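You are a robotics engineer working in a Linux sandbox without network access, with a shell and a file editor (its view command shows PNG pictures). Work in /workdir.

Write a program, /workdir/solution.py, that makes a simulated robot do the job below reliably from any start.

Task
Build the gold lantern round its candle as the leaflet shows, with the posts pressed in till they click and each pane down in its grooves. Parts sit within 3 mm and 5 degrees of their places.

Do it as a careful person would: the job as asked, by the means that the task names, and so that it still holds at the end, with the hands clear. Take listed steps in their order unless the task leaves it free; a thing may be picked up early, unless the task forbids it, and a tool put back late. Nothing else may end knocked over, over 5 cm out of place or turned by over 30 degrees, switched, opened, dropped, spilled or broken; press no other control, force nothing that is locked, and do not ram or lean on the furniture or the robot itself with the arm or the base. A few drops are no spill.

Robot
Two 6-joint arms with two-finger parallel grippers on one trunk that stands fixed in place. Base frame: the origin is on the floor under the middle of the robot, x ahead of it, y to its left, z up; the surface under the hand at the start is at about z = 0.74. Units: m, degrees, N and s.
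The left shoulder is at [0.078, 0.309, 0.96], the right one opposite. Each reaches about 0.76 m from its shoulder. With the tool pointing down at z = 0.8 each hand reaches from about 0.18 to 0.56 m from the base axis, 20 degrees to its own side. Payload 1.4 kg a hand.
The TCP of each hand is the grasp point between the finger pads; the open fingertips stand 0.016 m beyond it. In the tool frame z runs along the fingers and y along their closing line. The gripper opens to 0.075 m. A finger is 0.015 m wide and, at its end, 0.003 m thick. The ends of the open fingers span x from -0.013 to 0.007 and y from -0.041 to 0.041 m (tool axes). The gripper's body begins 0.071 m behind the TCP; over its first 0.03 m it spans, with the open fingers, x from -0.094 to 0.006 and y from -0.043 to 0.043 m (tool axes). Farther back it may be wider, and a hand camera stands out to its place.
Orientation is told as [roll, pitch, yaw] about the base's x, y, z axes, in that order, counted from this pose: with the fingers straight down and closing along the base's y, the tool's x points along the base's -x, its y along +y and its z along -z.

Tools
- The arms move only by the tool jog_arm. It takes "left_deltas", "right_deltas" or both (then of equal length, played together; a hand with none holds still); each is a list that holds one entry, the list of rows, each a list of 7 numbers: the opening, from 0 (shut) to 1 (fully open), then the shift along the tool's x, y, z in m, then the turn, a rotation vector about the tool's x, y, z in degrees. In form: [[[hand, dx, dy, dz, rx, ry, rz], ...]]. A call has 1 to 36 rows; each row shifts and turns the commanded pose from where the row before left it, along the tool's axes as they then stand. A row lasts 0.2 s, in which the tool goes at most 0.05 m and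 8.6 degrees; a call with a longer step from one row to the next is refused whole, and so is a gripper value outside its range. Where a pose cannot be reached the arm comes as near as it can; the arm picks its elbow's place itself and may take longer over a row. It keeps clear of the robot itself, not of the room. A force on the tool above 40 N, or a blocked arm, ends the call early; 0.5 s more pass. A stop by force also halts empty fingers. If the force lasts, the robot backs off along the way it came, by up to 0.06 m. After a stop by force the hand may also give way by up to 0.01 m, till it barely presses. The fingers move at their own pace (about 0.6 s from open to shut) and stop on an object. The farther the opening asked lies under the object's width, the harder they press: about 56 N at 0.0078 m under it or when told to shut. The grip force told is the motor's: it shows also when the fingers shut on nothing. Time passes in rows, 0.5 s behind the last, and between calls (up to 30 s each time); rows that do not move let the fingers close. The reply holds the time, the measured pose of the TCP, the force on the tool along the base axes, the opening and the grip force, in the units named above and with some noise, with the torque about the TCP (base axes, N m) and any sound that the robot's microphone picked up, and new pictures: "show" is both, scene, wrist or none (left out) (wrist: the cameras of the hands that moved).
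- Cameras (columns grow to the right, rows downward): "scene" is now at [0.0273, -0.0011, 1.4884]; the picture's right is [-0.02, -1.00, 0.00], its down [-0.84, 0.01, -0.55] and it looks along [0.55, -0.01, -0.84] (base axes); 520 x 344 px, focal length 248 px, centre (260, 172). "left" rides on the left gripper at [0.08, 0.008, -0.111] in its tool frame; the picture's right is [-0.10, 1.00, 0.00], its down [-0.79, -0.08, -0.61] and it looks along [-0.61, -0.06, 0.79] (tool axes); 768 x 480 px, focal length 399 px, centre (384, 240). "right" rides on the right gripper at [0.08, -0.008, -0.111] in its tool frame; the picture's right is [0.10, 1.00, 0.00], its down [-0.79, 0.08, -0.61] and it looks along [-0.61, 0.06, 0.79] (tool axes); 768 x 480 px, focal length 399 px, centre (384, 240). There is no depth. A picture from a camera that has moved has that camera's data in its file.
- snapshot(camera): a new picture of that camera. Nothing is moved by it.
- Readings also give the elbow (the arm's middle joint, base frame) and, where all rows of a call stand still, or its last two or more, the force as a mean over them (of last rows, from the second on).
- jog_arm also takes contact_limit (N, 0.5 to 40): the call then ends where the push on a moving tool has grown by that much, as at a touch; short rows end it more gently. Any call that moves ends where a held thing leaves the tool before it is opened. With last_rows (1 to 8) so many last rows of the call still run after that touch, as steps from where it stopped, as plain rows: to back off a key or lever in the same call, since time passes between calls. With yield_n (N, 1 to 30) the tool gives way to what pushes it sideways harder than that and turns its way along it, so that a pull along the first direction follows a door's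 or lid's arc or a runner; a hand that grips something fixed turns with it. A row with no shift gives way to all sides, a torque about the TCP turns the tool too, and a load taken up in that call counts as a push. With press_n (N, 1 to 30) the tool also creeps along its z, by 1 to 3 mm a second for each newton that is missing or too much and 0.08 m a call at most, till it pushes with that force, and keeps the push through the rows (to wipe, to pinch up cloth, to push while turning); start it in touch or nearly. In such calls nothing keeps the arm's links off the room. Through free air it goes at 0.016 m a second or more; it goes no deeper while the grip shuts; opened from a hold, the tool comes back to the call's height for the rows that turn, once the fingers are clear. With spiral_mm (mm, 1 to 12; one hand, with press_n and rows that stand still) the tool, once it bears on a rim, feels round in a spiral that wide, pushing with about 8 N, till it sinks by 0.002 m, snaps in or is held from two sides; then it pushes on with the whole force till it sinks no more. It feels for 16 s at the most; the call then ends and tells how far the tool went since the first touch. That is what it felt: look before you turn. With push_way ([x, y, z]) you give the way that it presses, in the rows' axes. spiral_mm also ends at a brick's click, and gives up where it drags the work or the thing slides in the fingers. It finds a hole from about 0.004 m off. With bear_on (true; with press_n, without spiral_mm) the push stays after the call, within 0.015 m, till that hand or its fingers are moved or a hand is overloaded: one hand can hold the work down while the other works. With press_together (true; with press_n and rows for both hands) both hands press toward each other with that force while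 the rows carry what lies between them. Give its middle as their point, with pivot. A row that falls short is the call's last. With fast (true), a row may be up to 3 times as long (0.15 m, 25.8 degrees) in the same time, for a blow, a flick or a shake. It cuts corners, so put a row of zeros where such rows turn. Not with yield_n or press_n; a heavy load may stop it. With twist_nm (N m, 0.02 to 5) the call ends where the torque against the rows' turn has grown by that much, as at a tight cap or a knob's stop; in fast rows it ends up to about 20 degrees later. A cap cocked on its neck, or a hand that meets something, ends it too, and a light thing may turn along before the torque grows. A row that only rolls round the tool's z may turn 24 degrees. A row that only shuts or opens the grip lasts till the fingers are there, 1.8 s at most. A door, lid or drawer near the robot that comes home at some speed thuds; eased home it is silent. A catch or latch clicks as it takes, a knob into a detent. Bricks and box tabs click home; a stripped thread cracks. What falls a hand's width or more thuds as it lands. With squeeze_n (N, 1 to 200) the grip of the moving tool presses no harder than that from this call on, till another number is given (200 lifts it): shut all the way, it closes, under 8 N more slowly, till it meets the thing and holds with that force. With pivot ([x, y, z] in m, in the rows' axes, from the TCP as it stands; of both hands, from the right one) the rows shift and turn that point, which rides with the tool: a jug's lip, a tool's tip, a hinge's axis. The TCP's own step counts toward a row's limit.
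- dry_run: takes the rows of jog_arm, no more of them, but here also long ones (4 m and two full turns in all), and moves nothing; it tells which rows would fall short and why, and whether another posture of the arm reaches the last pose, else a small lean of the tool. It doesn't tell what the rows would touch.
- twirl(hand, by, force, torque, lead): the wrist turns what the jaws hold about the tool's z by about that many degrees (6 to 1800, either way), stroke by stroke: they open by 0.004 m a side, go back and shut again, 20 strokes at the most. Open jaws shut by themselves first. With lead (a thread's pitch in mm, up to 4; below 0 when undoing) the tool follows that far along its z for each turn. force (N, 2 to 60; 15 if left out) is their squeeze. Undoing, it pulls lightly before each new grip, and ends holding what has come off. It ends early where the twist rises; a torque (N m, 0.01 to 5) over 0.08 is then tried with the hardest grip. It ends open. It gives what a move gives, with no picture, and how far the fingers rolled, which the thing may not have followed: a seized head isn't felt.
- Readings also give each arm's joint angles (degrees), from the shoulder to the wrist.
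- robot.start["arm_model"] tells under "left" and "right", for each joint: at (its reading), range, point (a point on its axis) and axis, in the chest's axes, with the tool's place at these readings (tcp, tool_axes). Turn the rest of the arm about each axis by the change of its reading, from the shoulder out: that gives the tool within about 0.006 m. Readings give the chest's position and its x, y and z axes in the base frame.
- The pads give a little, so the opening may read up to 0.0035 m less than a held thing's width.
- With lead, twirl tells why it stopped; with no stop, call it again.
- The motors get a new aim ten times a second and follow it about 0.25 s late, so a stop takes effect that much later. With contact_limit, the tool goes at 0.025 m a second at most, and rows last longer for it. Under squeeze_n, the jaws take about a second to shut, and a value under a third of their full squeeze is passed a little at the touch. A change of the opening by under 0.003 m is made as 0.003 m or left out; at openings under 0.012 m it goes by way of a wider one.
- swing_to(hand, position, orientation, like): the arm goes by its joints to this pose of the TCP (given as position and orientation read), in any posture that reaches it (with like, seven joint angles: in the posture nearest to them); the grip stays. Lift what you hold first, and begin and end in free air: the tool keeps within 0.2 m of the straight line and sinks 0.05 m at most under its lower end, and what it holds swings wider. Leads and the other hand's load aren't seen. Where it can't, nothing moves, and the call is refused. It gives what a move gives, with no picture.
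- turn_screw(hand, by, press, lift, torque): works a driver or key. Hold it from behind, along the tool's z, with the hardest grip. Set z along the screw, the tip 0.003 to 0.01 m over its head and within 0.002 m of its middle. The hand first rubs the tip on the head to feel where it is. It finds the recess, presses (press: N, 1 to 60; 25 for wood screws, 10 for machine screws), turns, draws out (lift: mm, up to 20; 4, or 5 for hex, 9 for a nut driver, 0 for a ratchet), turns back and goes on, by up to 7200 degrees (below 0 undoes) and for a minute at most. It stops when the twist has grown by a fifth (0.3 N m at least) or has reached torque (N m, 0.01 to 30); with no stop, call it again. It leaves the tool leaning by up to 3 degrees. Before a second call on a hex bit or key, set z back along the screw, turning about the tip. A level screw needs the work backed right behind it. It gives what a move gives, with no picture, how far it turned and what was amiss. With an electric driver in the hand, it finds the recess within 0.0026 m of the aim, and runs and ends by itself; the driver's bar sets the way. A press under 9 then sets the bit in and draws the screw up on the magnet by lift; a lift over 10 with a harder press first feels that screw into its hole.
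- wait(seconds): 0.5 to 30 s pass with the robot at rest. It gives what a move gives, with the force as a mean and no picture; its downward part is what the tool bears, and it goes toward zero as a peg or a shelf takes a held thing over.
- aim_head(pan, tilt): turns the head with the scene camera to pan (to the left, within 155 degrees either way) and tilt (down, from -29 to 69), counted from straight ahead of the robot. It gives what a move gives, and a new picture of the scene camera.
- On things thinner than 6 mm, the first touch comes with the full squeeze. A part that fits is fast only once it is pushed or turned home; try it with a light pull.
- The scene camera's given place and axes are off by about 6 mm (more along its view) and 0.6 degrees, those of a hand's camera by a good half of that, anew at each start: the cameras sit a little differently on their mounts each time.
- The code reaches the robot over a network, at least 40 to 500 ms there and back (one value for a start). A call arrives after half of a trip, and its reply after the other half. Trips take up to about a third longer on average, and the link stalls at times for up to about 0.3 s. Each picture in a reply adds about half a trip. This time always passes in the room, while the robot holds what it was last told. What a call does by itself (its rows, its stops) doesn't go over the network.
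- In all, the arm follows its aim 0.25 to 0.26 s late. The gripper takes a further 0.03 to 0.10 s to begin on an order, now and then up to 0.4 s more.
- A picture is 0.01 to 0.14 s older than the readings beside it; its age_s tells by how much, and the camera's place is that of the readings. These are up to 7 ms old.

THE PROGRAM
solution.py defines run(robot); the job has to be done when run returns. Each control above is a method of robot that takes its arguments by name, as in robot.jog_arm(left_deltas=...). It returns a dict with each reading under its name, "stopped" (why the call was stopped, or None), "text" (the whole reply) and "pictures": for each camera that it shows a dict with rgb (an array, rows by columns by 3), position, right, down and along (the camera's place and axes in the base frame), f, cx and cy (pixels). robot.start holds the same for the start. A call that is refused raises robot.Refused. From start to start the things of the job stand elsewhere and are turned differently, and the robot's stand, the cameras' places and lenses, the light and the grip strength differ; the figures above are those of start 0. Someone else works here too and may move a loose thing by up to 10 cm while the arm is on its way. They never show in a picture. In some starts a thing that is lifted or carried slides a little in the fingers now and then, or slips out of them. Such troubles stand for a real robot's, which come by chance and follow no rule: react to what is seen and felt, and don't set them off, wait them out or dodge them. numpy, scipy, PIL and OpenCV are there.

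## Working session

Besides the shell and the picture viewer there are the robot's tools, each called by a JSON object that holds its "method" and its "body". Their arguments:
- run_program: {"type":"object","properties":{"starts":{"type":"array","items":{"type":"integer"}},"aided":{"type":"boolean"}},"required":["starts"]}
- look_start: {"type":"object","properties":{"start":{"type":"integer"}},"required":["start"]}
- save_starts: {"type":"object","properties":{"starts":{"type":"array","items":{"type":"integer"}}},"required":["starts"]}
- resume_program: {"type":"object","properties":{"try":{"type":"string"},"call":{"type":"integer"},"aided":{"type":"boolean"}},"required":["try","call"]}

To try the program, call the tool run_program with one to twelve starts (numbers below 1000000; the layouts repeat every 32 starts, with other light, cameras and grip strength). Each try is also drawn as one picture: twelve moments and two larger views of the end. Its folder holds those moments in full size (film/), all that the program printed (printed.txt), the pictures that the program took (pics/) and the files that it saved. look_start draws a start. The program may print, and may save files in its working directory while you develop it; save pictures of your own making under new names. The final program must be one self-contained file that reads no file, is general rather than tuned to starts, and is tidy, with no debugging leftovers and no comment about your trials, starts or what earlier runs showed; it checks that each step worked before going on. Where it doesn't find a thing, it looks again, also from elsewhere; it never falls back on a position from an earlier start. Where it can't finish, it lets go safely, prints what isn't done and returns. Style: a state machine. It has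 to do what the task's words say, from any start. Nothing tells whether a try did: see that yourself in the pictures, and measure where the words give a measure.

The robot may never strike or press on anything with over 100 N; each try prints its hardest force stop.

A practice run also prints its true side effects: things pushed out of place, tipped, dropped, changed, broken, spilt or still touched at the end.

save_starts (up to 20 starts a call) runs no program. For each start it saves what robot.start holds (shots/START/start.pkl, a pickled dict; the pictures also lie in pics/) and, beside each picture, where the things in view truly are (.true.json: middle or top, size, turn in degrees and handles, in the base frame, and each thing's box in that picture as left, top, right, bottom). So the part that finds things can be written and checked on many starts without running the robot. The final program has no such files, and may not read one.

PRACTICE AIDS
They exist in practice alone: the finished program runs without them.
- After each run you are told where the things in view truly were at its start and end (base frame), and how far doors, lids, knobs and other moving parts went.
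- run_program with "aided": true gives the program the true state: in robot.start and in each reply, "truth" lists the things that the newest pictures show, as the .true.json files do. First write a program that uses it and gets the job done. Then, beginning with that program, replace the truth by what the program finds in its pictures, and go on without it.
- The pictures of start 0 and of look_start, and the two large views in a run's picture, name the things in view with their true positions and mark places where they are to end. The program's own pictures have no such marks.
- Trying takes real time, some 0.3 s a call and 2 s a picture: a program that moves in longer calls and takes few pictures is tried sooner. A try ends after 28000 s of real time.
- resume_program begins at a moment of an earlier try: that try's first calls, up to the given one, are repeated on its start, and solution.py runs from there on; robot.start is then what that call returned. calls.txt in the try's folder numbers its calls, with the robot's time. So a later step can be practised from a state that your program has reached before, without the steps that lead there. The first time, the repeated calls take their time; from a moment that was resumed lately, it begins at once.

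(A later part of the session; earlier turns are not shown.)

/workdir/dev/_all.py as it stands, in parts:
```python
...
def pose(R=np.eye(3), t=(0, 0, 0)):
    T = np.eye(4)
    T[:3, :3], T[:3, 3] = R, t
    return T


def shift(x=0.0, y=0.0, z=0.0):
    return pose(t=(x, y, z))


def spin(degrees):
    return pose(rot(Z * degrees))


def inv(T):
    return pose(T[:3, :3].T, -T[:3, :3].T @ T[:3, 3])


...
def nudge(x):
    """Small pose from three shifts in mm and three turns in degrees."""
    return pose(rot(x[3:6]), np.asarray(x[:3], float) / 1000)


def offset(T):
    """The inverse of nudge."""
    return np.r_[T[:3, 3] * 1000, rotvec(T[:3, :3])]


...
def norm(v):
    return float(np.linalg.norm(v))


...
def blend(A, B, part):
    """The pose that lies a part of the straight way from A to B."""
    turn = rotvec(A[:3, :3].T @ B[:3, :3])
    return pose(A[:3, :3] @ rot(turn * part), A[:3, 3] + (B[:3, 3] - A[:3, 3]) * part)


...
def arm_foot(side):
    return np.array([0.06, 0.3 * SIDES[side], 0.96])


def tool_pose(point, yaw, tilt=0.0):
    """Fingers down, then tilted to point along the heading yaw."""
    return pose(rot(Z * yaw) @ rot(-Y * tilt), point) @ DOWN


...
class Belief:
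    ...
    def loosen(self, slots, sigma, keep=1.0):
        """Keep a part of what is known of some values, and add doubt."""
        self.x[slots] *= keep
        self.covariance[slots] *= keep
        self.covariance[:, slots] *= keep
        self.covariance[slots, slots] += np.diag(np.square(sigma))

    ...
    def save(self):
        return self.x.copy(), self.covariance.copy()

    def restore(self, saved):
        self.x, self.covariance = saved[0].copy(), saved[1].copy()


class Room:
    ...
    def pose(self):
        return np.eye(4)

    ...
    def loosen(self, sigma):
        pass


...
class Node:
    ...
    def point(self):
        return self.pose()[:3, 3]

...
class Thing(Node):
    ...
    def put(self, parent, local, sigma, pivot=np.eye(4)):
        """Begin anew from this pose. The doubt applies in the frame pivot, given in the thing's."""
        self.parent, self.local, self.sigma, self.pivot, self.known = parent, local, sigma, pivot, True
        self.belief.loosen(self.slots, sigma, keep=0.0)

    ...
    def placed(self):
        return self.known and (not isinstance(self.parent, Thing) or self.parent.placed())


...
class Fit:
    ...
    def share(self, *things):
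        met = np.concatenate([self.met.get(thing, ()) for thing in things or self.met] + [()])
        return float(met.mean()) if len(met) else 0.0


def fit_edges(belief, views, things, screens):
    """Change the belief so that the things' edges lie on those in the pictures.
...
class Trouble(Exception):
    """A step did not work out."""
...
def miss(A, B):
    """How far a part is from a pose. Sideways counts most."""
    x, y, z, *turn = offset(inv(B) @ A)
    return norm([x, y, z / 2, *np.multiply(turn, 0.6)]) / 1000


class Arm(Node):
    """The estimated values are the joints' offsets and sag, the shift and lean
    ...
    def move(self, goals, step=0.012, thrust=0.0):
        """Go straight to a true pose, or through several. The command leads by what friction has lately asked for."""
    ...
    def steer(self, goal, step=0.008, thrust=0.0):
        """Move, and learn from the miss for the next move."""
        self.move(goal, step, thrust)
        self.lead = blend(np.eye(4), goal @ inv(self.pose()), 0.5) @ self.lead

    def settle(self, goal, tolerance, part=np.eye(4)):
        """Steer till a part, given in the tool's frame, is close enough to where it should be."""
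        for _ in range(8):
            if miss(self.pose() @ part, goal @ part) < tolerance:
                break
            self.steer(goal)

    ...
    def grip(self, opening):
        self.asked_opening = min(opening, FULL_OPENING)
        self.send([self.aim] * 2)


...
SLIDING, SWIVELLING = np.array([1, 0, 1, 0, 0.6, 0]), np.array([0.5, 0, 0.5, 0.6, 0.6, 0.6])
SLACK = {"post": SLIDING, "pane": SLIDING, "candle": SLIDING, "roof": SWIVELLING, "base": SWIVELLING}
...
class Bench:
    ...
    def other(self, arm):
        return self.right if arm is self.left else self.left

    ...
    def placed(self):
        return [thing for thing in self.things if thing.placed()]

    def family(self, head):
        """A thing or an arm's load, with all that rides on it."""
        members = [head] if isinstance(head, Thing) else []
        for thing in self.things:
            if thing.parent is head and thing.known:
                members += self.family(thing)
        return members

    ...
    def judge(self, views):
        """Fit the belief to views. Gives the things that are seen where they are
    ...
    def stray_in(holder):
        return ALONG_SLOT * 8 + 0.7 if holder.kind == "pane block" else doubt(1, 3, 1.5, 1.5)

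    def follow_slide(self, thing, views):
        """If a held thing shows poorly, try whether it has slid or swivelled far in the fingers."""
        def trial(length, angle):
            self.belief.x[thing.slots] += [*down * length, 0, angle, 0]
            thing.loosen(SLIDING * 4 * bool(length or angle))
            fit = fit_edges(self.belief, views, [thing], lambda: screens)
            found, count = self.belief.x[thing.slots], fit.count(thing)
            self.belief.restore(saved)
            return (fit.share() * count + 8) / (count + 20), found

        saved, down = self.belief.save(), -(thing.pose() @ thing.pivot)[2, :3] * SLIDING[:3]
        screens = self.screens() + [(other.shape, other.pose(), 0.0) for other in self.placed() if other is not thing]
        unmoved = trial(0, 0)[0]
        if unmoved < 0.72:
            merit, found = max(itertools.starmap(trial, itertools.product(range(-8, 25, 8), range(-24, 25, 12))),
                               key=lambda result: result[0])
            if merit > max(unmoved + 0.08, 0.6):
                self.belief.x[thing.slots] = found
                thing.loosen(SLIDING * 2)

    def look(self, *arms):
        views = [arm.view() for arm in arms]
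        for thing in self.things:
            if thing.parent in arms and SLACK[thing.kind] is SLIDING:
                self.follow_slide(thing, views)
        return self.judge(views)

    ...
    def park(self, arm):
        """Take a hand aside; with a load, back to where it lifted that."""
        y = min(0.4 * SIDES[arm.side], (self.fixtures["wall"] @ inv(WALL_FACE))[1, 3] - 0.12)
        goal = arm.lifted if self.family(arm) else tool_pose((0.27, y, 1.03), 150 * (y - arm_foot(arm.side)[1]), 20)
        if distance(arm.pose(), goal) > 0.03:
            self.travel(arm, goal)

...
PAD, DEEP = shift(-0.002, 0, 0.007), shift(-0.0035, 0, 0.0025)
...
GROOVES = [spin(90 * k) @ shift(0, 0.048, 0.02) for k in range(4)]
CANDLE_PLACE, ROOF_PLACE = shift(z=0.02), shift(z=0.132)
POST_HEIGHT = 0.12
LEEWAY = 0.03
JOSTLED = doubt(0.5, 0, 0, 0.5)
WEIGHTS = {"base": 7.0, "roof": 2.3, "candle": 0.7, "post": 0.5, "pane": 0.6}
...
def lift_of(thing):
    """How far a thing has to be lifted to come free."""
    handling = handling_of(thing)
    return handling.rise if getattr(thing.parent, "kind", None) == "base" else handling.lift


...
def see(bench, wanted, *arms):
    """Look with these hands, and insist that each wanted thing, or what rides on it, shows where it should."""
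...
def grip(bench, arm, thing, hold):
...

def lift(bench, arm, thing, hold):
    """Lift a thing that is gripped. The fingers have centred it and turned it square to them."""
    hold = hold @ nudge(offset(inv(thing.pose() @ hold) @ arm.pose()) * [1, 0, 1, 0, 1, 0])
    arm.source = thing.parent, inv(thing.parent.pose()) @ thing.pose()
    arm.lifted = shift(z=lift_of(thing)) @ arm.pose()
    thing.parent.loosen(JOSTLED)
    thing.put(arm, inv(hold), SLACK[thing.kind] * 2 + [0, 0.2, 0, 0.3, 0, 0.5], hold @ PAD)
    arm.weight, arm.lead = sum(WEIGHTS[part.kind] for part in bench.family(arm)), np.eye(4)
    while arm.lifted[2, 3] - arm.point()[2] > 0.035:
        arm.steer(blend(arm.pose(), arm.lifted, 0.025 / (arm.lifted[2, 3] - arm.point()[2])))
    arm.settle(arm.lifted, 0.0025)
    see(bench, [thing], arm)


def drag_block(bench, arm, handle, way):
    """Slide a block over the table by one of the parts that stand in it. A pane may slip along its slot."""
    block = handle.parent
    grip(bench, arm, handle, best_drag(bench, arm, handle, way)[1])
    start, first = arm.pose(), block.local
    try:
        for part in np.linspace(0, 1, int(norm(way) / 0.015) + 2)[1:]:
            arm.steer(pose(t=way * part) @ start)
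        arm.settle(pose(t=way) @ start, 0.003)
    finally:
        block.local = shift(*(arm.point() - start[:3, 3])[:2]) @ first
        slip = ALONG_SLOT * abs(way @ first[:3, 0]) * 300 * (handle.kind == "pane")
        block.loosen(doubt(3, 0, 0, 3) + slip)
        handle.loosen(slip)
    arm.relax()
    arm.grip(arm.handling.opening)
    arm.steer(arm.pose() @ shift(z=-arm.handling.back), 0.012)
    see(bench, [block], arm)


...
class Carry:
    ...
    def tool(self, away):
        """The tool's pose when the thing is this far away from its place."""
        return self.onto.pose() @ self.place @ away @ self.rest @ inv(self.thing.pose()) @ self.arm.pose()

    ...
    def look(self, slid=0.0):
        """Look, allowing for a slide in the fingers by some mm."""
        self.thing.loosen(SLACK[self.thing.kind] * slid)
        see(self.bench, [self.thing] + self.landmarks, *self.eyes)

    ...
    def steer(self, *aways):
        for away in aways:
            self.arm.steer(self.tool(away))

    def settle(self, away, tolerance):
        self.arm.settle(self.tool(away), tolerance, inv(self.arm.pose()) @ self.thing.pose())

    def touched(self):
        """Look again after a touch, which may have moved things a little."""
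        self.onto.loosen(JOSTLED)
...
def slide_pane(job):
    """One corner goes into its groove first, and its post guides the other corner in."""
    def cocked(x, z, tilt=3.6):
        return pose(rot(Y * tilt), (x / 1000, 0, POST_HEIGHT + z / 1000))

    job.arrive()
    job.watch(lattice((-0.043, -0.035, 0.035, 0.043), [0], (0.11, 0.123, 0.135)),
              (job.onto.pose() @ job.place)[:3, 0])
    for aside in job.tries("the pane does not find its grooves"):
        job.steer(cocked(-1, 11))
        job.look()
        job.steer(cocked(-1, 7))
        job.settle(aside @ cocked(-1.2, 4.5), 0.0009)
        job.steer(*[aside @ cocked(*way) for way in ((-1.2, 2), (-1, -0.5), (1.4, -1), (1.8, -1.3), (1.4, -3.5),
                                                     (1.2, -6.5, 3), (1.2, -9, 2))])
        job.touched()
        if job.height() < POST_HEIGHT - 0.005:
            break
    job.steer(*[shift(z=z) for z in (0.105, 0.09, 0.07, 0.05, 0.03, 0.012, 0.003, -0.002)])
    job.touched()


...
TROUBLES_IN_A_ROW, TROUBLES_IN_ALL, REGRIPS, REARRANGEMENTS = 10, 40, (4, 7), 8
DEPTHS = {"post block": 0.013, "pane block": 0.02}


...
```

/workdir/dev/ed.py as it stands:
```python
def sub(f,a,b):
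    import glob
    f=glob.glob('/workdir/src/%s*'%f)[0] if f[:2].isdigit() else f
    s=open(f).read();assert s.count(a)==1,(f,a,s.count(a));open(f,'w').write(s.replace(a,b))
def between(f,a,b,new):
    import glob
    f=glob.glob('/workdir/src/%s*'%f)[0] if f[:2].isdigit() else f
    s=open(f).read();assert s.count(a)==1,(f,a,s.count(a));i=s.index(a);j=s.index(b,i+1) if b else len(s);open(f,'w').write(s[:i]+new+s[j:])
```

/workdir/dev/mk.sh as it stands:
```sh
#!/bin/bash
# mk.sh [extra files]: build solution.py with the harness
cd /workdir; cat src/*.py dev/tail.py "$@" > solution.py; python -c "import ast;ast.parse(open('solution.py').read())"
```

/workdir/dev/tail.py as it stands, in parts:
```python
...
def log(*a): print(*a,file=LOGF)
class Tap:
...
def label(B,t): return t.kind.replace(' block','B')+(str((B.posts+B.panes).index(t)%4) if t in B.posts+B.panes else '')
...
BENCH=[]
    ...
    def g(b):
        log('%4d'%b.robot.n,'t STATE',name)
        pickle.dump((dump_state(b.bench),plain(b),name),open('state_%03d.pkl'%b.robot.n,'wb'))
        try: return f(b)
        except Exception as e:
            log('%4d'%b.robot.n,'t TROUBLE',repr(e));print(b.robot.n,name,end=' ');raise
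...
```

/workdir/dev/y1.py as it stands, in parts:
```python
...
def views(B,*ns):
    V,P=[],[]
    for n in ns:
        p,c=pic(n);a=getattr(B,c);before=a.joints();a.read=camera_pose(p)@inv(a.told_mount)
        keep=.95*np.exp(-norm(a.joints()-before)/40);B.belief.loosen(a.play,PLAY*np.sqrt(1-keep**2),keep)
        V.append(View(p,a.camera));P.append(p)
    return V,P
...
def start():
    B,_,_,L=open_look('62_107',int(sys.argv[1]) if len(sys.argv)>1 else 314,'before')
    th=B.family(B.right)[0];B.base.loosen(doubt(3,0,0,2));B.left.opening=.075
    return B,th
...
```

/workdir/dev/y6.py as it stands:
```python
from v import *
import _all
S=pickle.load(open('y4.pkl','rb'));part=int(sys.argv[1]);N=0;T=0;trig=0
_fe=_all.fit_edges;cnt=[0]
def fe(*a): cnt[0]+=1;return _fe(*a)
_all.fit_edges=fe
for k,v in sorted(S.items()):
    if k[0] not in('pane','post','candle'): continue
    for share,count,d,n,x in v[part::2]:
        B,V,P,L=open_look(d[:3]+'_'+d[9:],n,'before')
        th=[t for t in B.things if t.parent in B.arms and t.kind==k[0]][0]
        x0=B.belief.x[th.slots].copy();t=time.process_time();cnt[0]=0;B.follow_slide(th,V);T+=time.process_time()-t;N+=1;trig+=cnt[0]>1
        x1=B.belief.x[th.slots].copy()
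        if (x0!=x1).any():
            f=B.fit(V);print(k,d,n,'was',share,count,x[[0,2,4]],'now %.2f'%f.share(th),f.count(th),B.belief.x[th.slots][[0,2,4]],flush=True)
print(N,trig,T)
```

```bash
cd /workdir/dev; cat > e1.py <<'EOF'
from ed import *
between('48','    def follow_slide','    def look(self, *arms)','''    def follow_slide(self, thing, views):
        """If a held thing shows poorly, try whether it has slid or swivelled far
        in the fingers. A slide downward is likelier than the rest."""
        def trial(length, angle):
            self.belief.x[thing.slots] += [*down * length, 0, angle, 0]
            thing.loosen(SLIDING * 4 * bool(length or angle))
            fit = fit_edges(self.belief, views, [thing], lambda: screens)
            change, count = (self.belief.x - saved[0])[thing.slots], fit.count(thing)
            self.belief.restore(saved)
            odd = (0.005 * abs(change[4]) + 0.01 * max(0, -change[:3] @ down)) / len(views) ** 2
            return (fit.share() * count + 8) / (count + 20) - odd, change

        saved, down = self.belief.save(), -(thing.pose() @ thing.pivot)[2, :3] * SLIDING[:3]
        screens = self.screens() + [(other.shape, other.pose(), 0.0) for other in self.placed() if other is not thing]
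        unmoved = trial(0, 0)[0]
        if unmoved < 0.72:
            results = [trial(length, angle) for length in range(-8, 25, 8) for angle in range(-24, 25, 12)]
            merit, change = max(results, key=lambda result: result[0])
            if merit > max(unmoved + 0.08, 0.55):
                self.belief.x[thing.slots] += change
                thing.loosen(SLIDING * 2)

''')
sub('48','''        """Take a hand aside; with a load, back to where it lifted that."""
''','''        """Take a hand aside; with a load, back to where it lifted that, and higher by what that has slid."""
''')
sub('48','''        goal = arm.lifted if self.family(arm) else tool_pose((0.27, y, 1.03), 150 * (y - arm_foot(arm.side)[1]), 20)
''','''        goal = tool_pose((0.27, y, 1.03), 150 * (y - arm_foot(arm.side)[1]), 20)
        for thing in self.family(arm)[:1]:
            goal = shift(z=np.abs(self.belief.x[thing.slots]) @ SLIDING / 1000) @ arm.lifted
''')
between('56','def lift(bench','def drag_block','''def lift(bench, arm, thing, hold):
    """Lift a thing that is gripped. The fingers have centred it and turned it square to them.
    If it slides in them, lift on; if it slides far, leave it in its recess to be gripped anew."""
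    hold = hold @ nudge(offset(inv(thing.pose() @ hold) @ arm.pose()) * [1, 0, 1, 0, 1, 0])
    holder, length, level = thing.parent, lift_of(thing), thing.point()[2]
    arm.source = holder, inv(holder.pose()) @ thing.pose()
    arm.lifted = shift(z=length) @ arm.pose()
    holder.loosen(JOSTLED)
    thing.put(arm, inv(hold), SLACK[thing.kind] * 2 + [0, 0.2, 0, 0.3, 0, 0.5], hold @ PAD)
    arm.weight, arm.lead = sum(WEIGHTS[part.kind] for part in bench.family(arm)), np.eye(4)
    while arm.lifted[2, 3] - arm.point()[2] > 0.035:
        arm.steer(blend(arm.pose(), arm.lifted, 0.025 / (arm.lifted[2, 3] - arm.point()[2])))
    arm.settle(arm.lifted, 0.0025)
    see(bench, [thing], arm)
    slid = (level + length - thing.point()[2]) * (SLACK[thing.kind] is SLIDING)
    if slid > 0.016 and getattr(holder, "kind", None) in DEPTHS:
        arm.move(shift(z=slid - length - 0.008) @ arm.pose(), 0.006)
        thing.put(*arm.source, bench.stray_in(holder) / 2)
        arm.weight = 0.0
        raise Trouble(f"the {thing.kind} slid in the fingers as it was lifted")
    if slid > 0.005:
        arm.settle(shift(z=min(slid, 0.025)) @ arm.lifted, 0.0025)


''')
sub('56','''    def settle(self, away, tolerance):
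        self.arm.settle(self.tool(away), tolerance, inv(self.arm.pose()) @ self.thing.pose())
''','''    def settle(self, away, tolerance):
        """Tells whether the thing got there without being held back."""
        self.arm.settle(self.tool(away), tolerance, inv(self.arm.pose()) @ self.thing.pose())
        return miss(self.away(), away) < 0.003
''')
sub('56','''        job.settle(aside @ cocked(-1.2, 4.5), 0.0009)
        job.steer(*[aside @ cocked(*way) for way in ((-1.2, 2), (-1, -0.5), (1.4, -1), (1.8, -1.3), (1.4, -3.5),
                                                     (1.2, -6.5, 3), (1.2, -9, 2))])
''','''        if job.settle(aside @ cocked(-1.2, 4.5), 0.0009):
            job.steer(*[aside @ cocked(*way) for way in ((-1.2, 2), (-1, -0.5), (1.4, -1), (1.8, -1.3), (1.4, -3.5),
                                                         (1.2, -6.5, 3), (1.2, -9, 2))])
''')
sub('60','''DEPTHS = {"post block": 0.013, "pane block": 0.02}
''','')
sub('52','''POST_HEIGHT = 0.12
''','''POST_HEIGHT = 0.12
DEPTHS = {"post block": 0.013, "pane block": 0.02}
''')
EOF
python e1.py; cat > y2.py <<'EOF'
from y1 import *
B,th=start();H0=th.local.copy();ims=[]
def away():
    o=[offset(inv(B.base.pose()@g@spin(k))@th.pose()) for g in GROOVES for k in(0,180)]
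    return min(o,key=lambda v:norm(v[:2])+abs(v[5]))
for ns,slid in (((348,),0),((352,),5),((356,357),5),((359,360),0),((378,379),.8),((380,381),0),((394,),0),((397,),5),((401,402),5),((404,405),0),((423,424),.8),((425,426),0),((439,),0),((456,),5),((460,461),5),((463,464),0),((482,483),.8)):
    V,P=views(B,*ns);th.loosen(SLACK['pane']*slid);t=time.process_time();B.follow_slide(th,V);t=time.process_time()-t;seen,missing=B.judge(V)
    s=B.belief.save();f=B.fit(V);B.belief.restore(s)
    print(ns,th in seen,'%d/%.2f'%(f.count(th),f.share(th)),'in hand',B.belief.x[th.slots][[0,2,4]],'away',away(),'%.1fs'%t)
EOF
python y2.py 313
```

```text
(348,) True 55/0.89 in hand [ 8.8  17.39  0.17] away [-229.46  -40.32   -8.37    0.55    0.38  -22.99] 2.3s
(352,) True 64/0.75 in hand [ 9.34 18.37  0.56] away [ -1.59   0.32 124.02  -0.28   1.2    0.22] 2.2s
(356, 357) True 332/0.80 in hand [11.83 16.87 -0.7 ] away [ -2.53   0.05 124.11  -0.35  -0.11   0.47] 0.2s
(359, 360) True 329/0.77 in hand [11.81 16.8  -0.7 ] away [ -3.12   2.22 119.48   1.47   1.97   0.99] 0.2s
(378, 379) True 268/0.71 in hand [ 0.1   9.17 18.59] away [-10.2    3.21 109.57   1.55  18.12   0.02] 4.2s
(380, 381) True 267/0.73 in hand [ 0.11  9.3  18.73] away [-10.31   3.2  109.32   1.57  18.29   0.  ] 4.2s
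(394,) True 49/0.78 in hand [ 2.44  4.51 31.04] away [-276.82  -25.14   40.07    5.55   30.41  -22.92] 2.2s
(397,) True 50/0.74 in hand [ 2.07  5.2  29.63] away [-29.1   -1.44 136.4   -0.21  21.4    0.89] 2.2s
(401, 402) True 301/0.81 in hand [14.5  11.49 21.5 ] away [-22.23  -1.48 119.66  -0.21  13.23   0.9 ] 0.2s
(404, 405) True 315/0.79 in hand [14.53 11.33 21.48] away [ -4.16   4.06 118.92   1.1    2.72   1.21] 0.2s
(423, 424) True 275/0.73 in hand [ 2.05  7.54 40.6 ] away [-11.86   6.25 109.01   1.85  19.16  -1.27] 4.1s
(425, 426) True 271/0.69 in hand [ 2.02  7.6  40.67] away [-12.03   6.55 109.42   1.88  19.17  -1.4 ] 4.1s
(439,) True 49/0.88 in hand [ 2.56  0.62 41.52] away [-295.03  -15.31   44.23    8.68   41.05  -22.46] 2.1s
(456,) True 49/0.84 in hand [ 3.4   1.27 42.14] away [ -9.3   -2.42 129.2   -0.38   9.85   0.84] 0.1s
(460, 461) True 263/0.78 in hand [16.59  5.62 42.85] away [-12.3   -2.66 115.58  -0.54  10.55   0.9 ] 0.2s
(463, 464) True 254/0.71 in hand [17.15  3.88 49.46] away [ -4.8   -3.83 115.87  -1.36   7.69   1.48] 3.9s
(482, 483) False 219/0.43 in hand [17.14  3.87 49.44] away [ 10.32 -15.78  96.91  -4.27   0.11  -0.39] 3.9s
```

```bash
cd /workdir/dev; export OMP_NUM_THREADS=1 OPENBLAS_NUM_THREADS=1; (timeout 570 python y6.py 0 > /tmp/y6a.txt 2>&1 &) ; sleep 3; timeout 560 python y6.py 1 > /tmp/y6b.txt 2>&1; sleep 10; cat /tmp/y6a.txt /tmp/y6b.txt | grep -v candle
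cat > x_slid.py <<'EOF'
SLIDS={'pane':[.020,None,.013,.024,None,.009],'post':[.020,None,.012,None,.008]}
_settle2=Arm.settle
def settle2(a,goal,tol,part=np.eye(4)):
    if sys._getframe(1).f_code.co_name=='lift' and goal is a.lifted:
        th=BENCH[0].family(a)[0];todo=SLIDS.get(th.kind);s=todo.pop(0) if todo else None
        if s:
            _settle2(a,shift(z=s-a.handling.lift)@goal,.002);a.grip(a.handling.width+.008);a.grip(0.0);log('%4d'%a.robot.n,'t INJECTED',th.kind,s)
    _settle2(a,goal,tol,part)
Arm.settle=settle2
_fs=Bench.follow_slide
def fs_(B,th,V):
    x=B.belief.x[th.slots].copy();_fs(B,th,V);d=B.belief.x[th.slots]-x
    if d.any(): log('     FOLLOW',label(B,th),d[[0,2,4]])
Bench.follow_slide=fs_
EOF
cd ..; dev/mk.sh dev/x_slid.py
```

```text
('pane', 1) 057_start82 258 was 0.62 82 [-0.52 -0.9   0.34] now 0.82 62 [ 6.31 11.24  1.43]
('pane', 1) 059_start94 495 was 0.56 77 [-0.17 -0.99 -0.43] now 0.72 72 [3.66 2.45 1.06]
('pane', 1) 059_start97 432 was 0.7 84 [ 0.66 -0.23  0.13] now 0.83 65 [ 6.89 10.53 -0.52]
('pane', 2) 053_start72 359 was 0.61 298 [-0.56  1.86 -1.18] now 0.79 298 [ 1.05  7.27 -1.49]
('pane', 2) 057_start76 381 was 0.77 291 [-1.33  0.68 -0.11] now 0.76 293 [-1.34  0.63 -0.13]
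('post', 2) 057_start83 278 was 0.7 172 [-0.17  0.38  0.07] now 0.81 178 [0.72 2.77 0.17]
('post', 2) 057_start87 137 was 0.72 186 [-4.24  5.66  4.16] now 0.86 189 [-2.5   9.55  4.31]
772 123 280.41529868700013
('pane', 1) 059_start93 430 was 0.6 63 [ 3.8   7.15 -0.89] now 0.81 63 [ 6.   14.16  0.75]
('pane', 2) 053_start72 369 was 0.63 175 [-0.31  1.79 -1.19] now 0.81 166 [ 1.01  7.04 -1.4 ]
('pane', 2) 057_start78 344 was 0.72 191 [-1.22  0.33 -0.42] now 0.71 189 [-1.38  0.19 -0.35]
('pane', 2) 057_start82 390 was 0.59 349 [0.33 1.73 0.18] now 0.74 349 [ 1.37  7.91 -0.54]
('post', 1) 057_start87 125 was 0.7 105 [-1.41  0.88 -0.33] now 0.93 107 [-1.67  8.6   4.13]
('post', 2) 053_start68 191 was 0.64 188 [-0.99 -0.37 -0.05] now 0.74 181 [ 0.53  1.65 -0.03]
771 177 326.1159385080004
```

{"method": "run_program", "body": {"starts": [107,100], "aided": true}}

```text
start 107: the program ran to its end; ended at 686 s after 577 calls; force stops 0; side effects: none; picture: runs/063_start107/film.png
truly, at the start (base frame, m): lantern base middle [0.387, 0.048, 0.754], turned -39.0 degrees; lantern candle middle [0.218, 0.044, 0.78], turned 16.0 degrees; lantern roof middle [0.239, 0.338, 0.776], turned -16.0 degrees; trellis pane middle [0.304, -0.16, 0.804], turned -110.0 degrees; trellis pane middle [0.351, -0.177, 0.804], turned -110.0 degrees; trellis pane middle [0.398, -0.195, 0.804], turned -110.0 degrees; trellis pane middle [0.445, -0.212, 0.804], turned -110.0 degrees; lantern post middle [0.46, 0.365, 0.813], turned -117.0 degrees; lantern post middle [0.433, 0.311, 0.813], turned -117.0 degrees; lantern post middle [0.406, 0.257, 0.813], turned -117.0 degrees; lantern post middle [0.379, 0.204, 0.813], turned -117.0 degrees; slotted block middle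 [0.375, -0.186, 0.753], turned -110.0 degrees; post block middle [0.42, 0.284, 0.75], turned -117.0 degrees; lantern leaflet middle [0.653, 0.032, 0.873], turned -89.0 degrees
truly, at the end (base frame, m): lantern base middle [0.347, 0.012, 0.754], turned 3.0 degrees; lantern roof middle [0.347, 0.012, 0.908], turned 3.0 degrees; trellis pane middle [0.299, 0.01, 0.818], turned -88.0 degrees; lantern post middle [0.297, 0.058, 0.814], turned -177.0 degrees; lantern post middle [0.393, 0.062, 0.814], turned -177.0 degrees; lantern post middle [0.301, -0.038, 0.814], turned 94.0 degrees; large crystal ball middle [0.41, -0.525, 0.757], turned -90.0 degrees; post block middle [0.419, 0.284, 0.75], turned -116.0 degrees; slotted block middle [0.375, -0.186, 0.753], turned -110.0 degrees; crystal drop middle [0.49, -0.555, 0.776], turned -90.0 degrees; small crystal ball middle [0.41, -0.61, 0.755], turned -90.0 degrees; crystal drop middle [0.49, -0.605, 0.776], turned -90.0 degrees; cross arm middle [0.275, -0.675, 0.761], turned -90.0 degrees; drop block middle [0.49, -0.63, 0.766], turned -90.0 degrees; crystal drop middle [0.49, -0.655, 0.776], turned -90.0 degrees; large crystal ball middle [0.405, -0.695, 0.757], turned -90.0 degrees
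68 set_post Trouble: the post slid in the fingers as it was lifted
463 set_pane Trouble: the pane slid in the fingers as it was lifted
The lantern is built.
calls 577 pics 148 real s 792 cpu 98

start 100: the program ran to its end; ended at 664 s after 564 calls; force stops 0; side effects: none; picture: runs/063_start100/film.png
truly, at the start (base frame, m): lantern base middle [0.462, 0.148, 0.754], turned 106.0 degrees; lantern candle middle [0.648, -0.352, 0.78], turned 94.0 degrees; lantern roof middle [0.438, 0.383, 0.776], turned 76.0 degrees; trellis pane middle [0.396, -0.258, 0.804], turned -114.0 degrees; trellis pane middle [0.442, -0.278, 0.804], turned -114.0 degrees; trellis pane middle [0.488, -0.299, 0.804], turned -114.0 degrees; trellis pane middle [0.533, -0.319, 0.804], turned -114.0 degrees; lantern post middle [0.652, 0.294, 0.813], turned -87.0 degrees; lantern post middle [0.655, 0.234, 0.813], turned -87.0 degrees; lantern post middle [0.658, 0.174, 0.813], turned -87.0 degrees; lantern post middle [0.661, 0.115, 0.813], turned -87.0 degrees; slotted block middle [0.465, -0.288, 0.753], turned -114.0 degrees; post block middle [0.656, 0.204, 0.75], turned -87.0 degrees; large crystal ball middle [0.56, -0.575, 0.757], turned -90.0 degrees; cross arm middle [0.425, -0.725, 0.761], turned -90.0 degrees; small crystal ball middle [0.56, -0.66, 0.755], turned -90.0 degrees
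truly, at the end (base frame, m): lantern base middle [0.378, -0.053, 0.754], turned 93.0 degrees; lantern roof middle [0.378, -0.053, 0.908], turned 3.0 degrees; trellis pane middle [0.33, -0.056, 0.818], turned -87.0 degrees; trellis pane middle [0.379, -0.101, 0.818], turned -177.0 degrees; lantern post middle [0.428, -0.098, 0.814], turned -87.0 degrees; lantern post middle [0.332, -0.103, 0.814], turned -178.0 degrees; lantern post middle [0.423, -0.002, 0.814], turned -177.0 degrees; lantern post middle [0.327, -0.007, 0.814], turned -177.0 degrees; slotted block middle [0.465, -0.288, 0.753], turned -114.0 degrees; large crystal ball middle [0.56, -0.575, 0.757], turned -90.0 degrees
44 set_candle Trouble: the candle is not seen where it should be
98 set_post Trouble: the post slid in the fingers as it was lifted
The lantern is built.
calls 564 pics 145 real s 728 cpu 63
```

```bash
cd /workdir; for s in 107 100; do echo == $s; grep -E "INJECTED|FOLLOW|TROUBLE|STATE set_p|SHIFT.*in hand|LEFT" runs/063_start$s/log.txt | cut -c1-130; done
```

```text
== 107
   LEFT base left [-0.15 -0.2   0.15 -0.08 -0.04  0.17] [-0.31 -0.44  0.01 -0.    0.    0.18]
   LEFT candle left [-0.09 -0.41 -0.44  0.03 -0.01  0.  ] [-0.33 -0.16 -0.13  0.15 -0.01 -0.  ]
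  53 t STATE set_post
  65 t INJECTED post 0.02
     FOLLOW post0 [ 6.74 17.44 -0.63]
  68 t TROUBLE Trouble('the post slid in the fingers as it was lifted')
  81 t STATE set_post
   LEFT post3 left [-1.23  1.67  0.32  0.36  0.37  0.15] [ 0.28  0.11  0.07 -0.09  0.02 -0.21]
 127 t STATE set_post
 140 t INJECTED post 0.012
     FOLLOW post0 [ 4.32  9.75 -0.09]
   LEFT post0 left [-0.12  1.05  0.29  0.2   0.25  0.23] [ 0.39  0.2   0.74 -0.21 -0.09 -0.  ]
 183 t STATE set_post
   LEFT post1 left [ 1.3   1.    0.33  0.1  -0.36  0.27] [ 0.16 -0.01  0.23 -0.07  0.03 -0.31]
 233 t STATE set_post
 246 t INJECTED post 0.008
     FOLLOW post2 [2.92 6.15 0.16]
     SHIFT post2 in hand [-3.15  0.01 -0.26  0.02  1.52 -0.08]
     SHIFT post2 in hand [ 4.35 -0.03 -0.25  0.02 -1.61 -0.05]
   LEFT post2 left [ 1.09 -1.85  1.26 -0.63 -0.3   0.03] [ 0.15  0.1   0.63  0.13  0.09 -0.14]
 287 t STATE set_pane
 301 t INJECTED pane 0.02
     FOLLOW pane3 [ 4.82 14.88  0.9 ]
     SHIFT pane3 in hand [-3.57 -0.3  -0.85 -0.17  0.93 -0.11]
   LEFT pane3 left [-0.67  0.59  0.24  0.04  0.23  0.09] [-0.4   0.33 -0.24 -0.09  0.05  0.43]
 342 t STATE set_pane
     SHIFT pane0 in hand [-3.07 -0.12  0.68 -0.02  0.38  0.14]
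   LEFT pane0 right [ 0.54 -0.19  0.13 -0.47  0.05 -0.07] [ 0.16 -0.42  0.08 -0.03  0.13 -0.13]
 393 t STATE set_pane
 406 t INJECTED pane 0.013
     FOLLOW pane1 [ 5.42 11.81  0.39]
     SHIFT pane1 in hand [ 4.66 -0.07  0.31 -0.05 -1.82  0.12]
     SHIFT pane1 in hand [-2.67 -0.17 -0.01 -0.09  0.96  0.12]
   LEFT pane1 right [ 0.24  0.37 -0.24  0.33 -0.18  0.02] [ 0.13 -0.03 -0.56  0.03 -0.   -0.24]
 447 t STATE set_pane
 460 t INJECTED pane 0.024
     FOLLOW pane2 [10.12 21.01 -0.02]
 463 t TROUBLE Trouble('the pane slid in the fingers as it was lifted')
 476 t STATE set_pane
   LEFT pane2 right [ 0.06  0.26  0.75  0.36  0.34 -0.01] [-0.11  0.    0.33 -0.3   0.1   0.16]
   LEFT roof left [ 0.15  0.4   1.21 -0.19 -0.36  0.1 ] [-0.09  0.54  1.    0.02 -0.02  0.19]
== 100
   LEFT base left [ 1.28 -1.36  0.5  -0.2  -0.32 -0.03] [ 0.98 -1.91  0.   -0.    0.    0.02]
  44 t TROUBLE Trouble('the candle is not seen where it should be')
   LEFT candle right [ 0.85 -0.44  0.7   0.15 -0.31 -0.42] [ 0.49 -0.53  0.39  0.22 -0.24 -0.  ]
  82 t STATE set_post
  95 t INJECTED post 0.02
     FOLLOW post0 [11.12 14.22  0.47]
  98 t TROUBLE Trouble('the post slid in the fingers as it was lifted')
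 111 t STATE set_post
   LEFT post0 left [-2.04  2.03  0.22  0.16  0.25  0.27] [ 0.   -0.03  0.53 -0.07  0.05 -0.05]
 162 t STATE set_post
 177 t INJECTED post 0.012
     FOLLOW post1 [ 5.98  5.87 -0.03]
   LEFT post1 left [ 0.52  0.57  0.3   0.1  -0.15 -0.17] [ 0.13 -0.02  0.59 -0.11 -0.07 -0.12]
 213 t STATE set_post
   LEFT post2 left [ 1.73  1.03  0.52 -0.18 -0.06  0.29] [ 0.39  0.04  0.56  0.06  0.12 -0.24]
 257 t STATE set_post
 272 t INJECTED post 0.008
     SHIFT post3 in hand [ 0.04  1.12 -6.8  -0.27 -0.    0.08]
   LEFT post3 left [-1.01 -0.15 -0.15 -0.22  0.38 -0.  ] [0.1  0.16 0.8  0.08 0.02 0.06]
 310 t STATE set_pane
 324 t INJECTED pane 0.02
     FOLLOW pane0 [ 9.14 13.95  0.  ]
     SHIFT pane0 in hand [ 2.48  0.04 -0.66 -0.01 -0.3  -0.03]
   LEFT pane0 right [0.27 0.32 0.34 0.19 0.07 0.06] [ 0.16  0.03  0.43 -0.06  0.18  0.06]
 363 t STATE set_pane
   LEFT pane1 right [ 0.58  0.3   0.18 -0.11 -0.27  0.21] [-0.36 -0.07 -0.21 -0.31  0.05  0.21]
 413 t STATE set_pane
 426 t INJECTED pane 0.013
     FOLLOW pane2 [ 2.3  10.07  1.24]
   LEFT pane2 right [ 0.1   0.07 -0.56  0.04  0.06  0.1 ] [-0.03  0.03 -0.8   0.05  0.1  -0.02]
 466 t STATE set_pane
 479 t INJECTED pane 0.024
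   LEFT pane3 right [-0.42 -0.02  0.28 -0.07 -0.14 -0.11] [-0.33 -0.02  0.44  0.04 -0.34  0.11]
   LEFT roof left [ 0.02 -0.47  1.2  -0.1   0.02  0.12] [ 0.26 -0.27  0.93 -0.19  0.19  0.16]
```

```bash
cd /workdir && ls src old runs | tail -80 && cat src/*.py > solution.py && python dev/lint.py solution.py; awk 'length>120' solution.py | wc -l; wc -l solution.py
```

```text
049_start1
050_start17
051_start1
052_start1
053_start64
053_start65
053_start66
053_start67
053_start68
053_start69
053_start70
053_start71
053_start72
053_start73
053_start74
053_start75
054_start7
055_start7
056_start71
057_start76
057_start77
057_start78
057_start79
057_start80
057_start81
057_start82
057_start83
057_start84
057_start85
057_start86
057_start87
058_start85
059_start88
059_start89
059_start90
059_start91
059_start92
059_start93
059_start94
059_start95
059_start96
059_start97
059_start98
059_start99
060_start94
061_start100
061_start101
061_start102
061_start103
061_start104
061_start105
061_start106
061_start107
061_start108
061_start109
061_start110
061_start111
062_start107
063_start100
063_start107

src:
00_head.py
10_geometry.py
12_kinematics.py
20_shapes_core.py
22_gripper.py
24_parts.py
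26_bulk.py
28_belief.py
30_vision.py
32_search.py
40_arm.py
44_route.py
48_bench.py
52_plan.py
56_skills.py
57_flat.py
58_hunt.py
60_machine.py
unused local colour_search score
unused arg loosen sigma
attrs never read {'key'}
triple blanks []
0
2609 solution.py
```

```bash
cd /workdir && mkdir -p old/s063 && cp src/*.py old/s063/ && cp solution.py old/final_b.py && grep -n "truth\|open(\|pickle\|imwrite\|DEBUG\|print(" solution.py | head -40; ls runs/063_start100; grep -n "FOLLOW\|INJECT\|SLID" runs/063_start100/printed.txt | tail -20
```

```text
2346:                print("Trouble:", trouble)
2442:        print("The lantern is built.")
2467:                    print("Trouble:", trouble)
2470:        print("Not done:", ", ".join(counts) or "the last check")
2478:                print(f"The {thing.kind} has slipped out of the fingers.")
calls.txt
film
film.png
log.txt
look_007.pkl
look_008.pkl
look_013.pkl
look_016.pkl
look_020.pkl
look_025.pkl
look_032.pkl
look_037.pkl
look_040.pkl
look_043.pkl
look_044.pkl
look_049.pkl
look_053.pkl
look_054.pkl
look_055.pkl
look_058.pkl
look_061.pkl
look_068.pkl
look_071.pkl
look_073.pkl
look_078.pkl
look_082.pkl
look_087.pkl
look_090.pkl
look_097.pkl
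look_105.pkl
look_109.pkl
look_110.pkl
look_111.pkl
look_114.pkl
look_117.pkl
look_122.pkl
look_125.pkl
look_130.pkl
look_133.pkl
look_162.pkl
look_167.pkl
look_170.pkl
look_179.pkl
look_183.pkl
look_188.pkl
look_191.pkl
look_213.pkl
look_218.pkl
look_221.pkl
look_227.pkl
look_230.pkl
look_235.pkl
look_238.pkl
look_257.pkl
look_262.pkl
look_265.pkl
look_275.pkl
look_278.pkl
look_283.pkl
look_286.pkl
look_310.pkl
look_315.pkl
look_319.pkl
look_326.pkl
look_329.pkl
look_334.pkl
look_337.pkl
look_348.pkl
look_358.pkl
look_363.pkl
look_368.pkl
look_371.pkl
look_375.pkl
look_378.pkl
look_383.pkl
look_386.pkl
look_398.pkl
look_408.pkl
look_413.pkl
look_418.pkl
look_421.pkl
look_428.pkl
look_432.pkl
look_437.pkl
look_440.pkl
look_451.pkl
look_461.pkl
look_466.pkl
look_471.pkl
look_474.pkl
look_481.pkl
look_484.pkl
look_489.pkl
look_492.pkl
look_503.pkl
look_513.pkl
look_518.pkl
look_523.pkl
look_526.pkl
look_531.pkl
look_534.pkl
look_539.pkl
look_542.pkl
look_553.pkl
look_558.pkl
look_564.pkl
pics
printed.txt
sent.pkl
solution.py
state_000.pkl
state_008.pkl
state_032.pkl
state_044.pkl
state_047.pkl
state_055.pkl
state_082.pkl
state_098.pkl
state_103.pkl
state_111.pkl
state_162.pkl
state_213.pkl
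state_257.pkl
state_310.pkl
state_363.pkl
state_413.pkl
state_466.pkl
state_518.pkl
state_558.pkl
```

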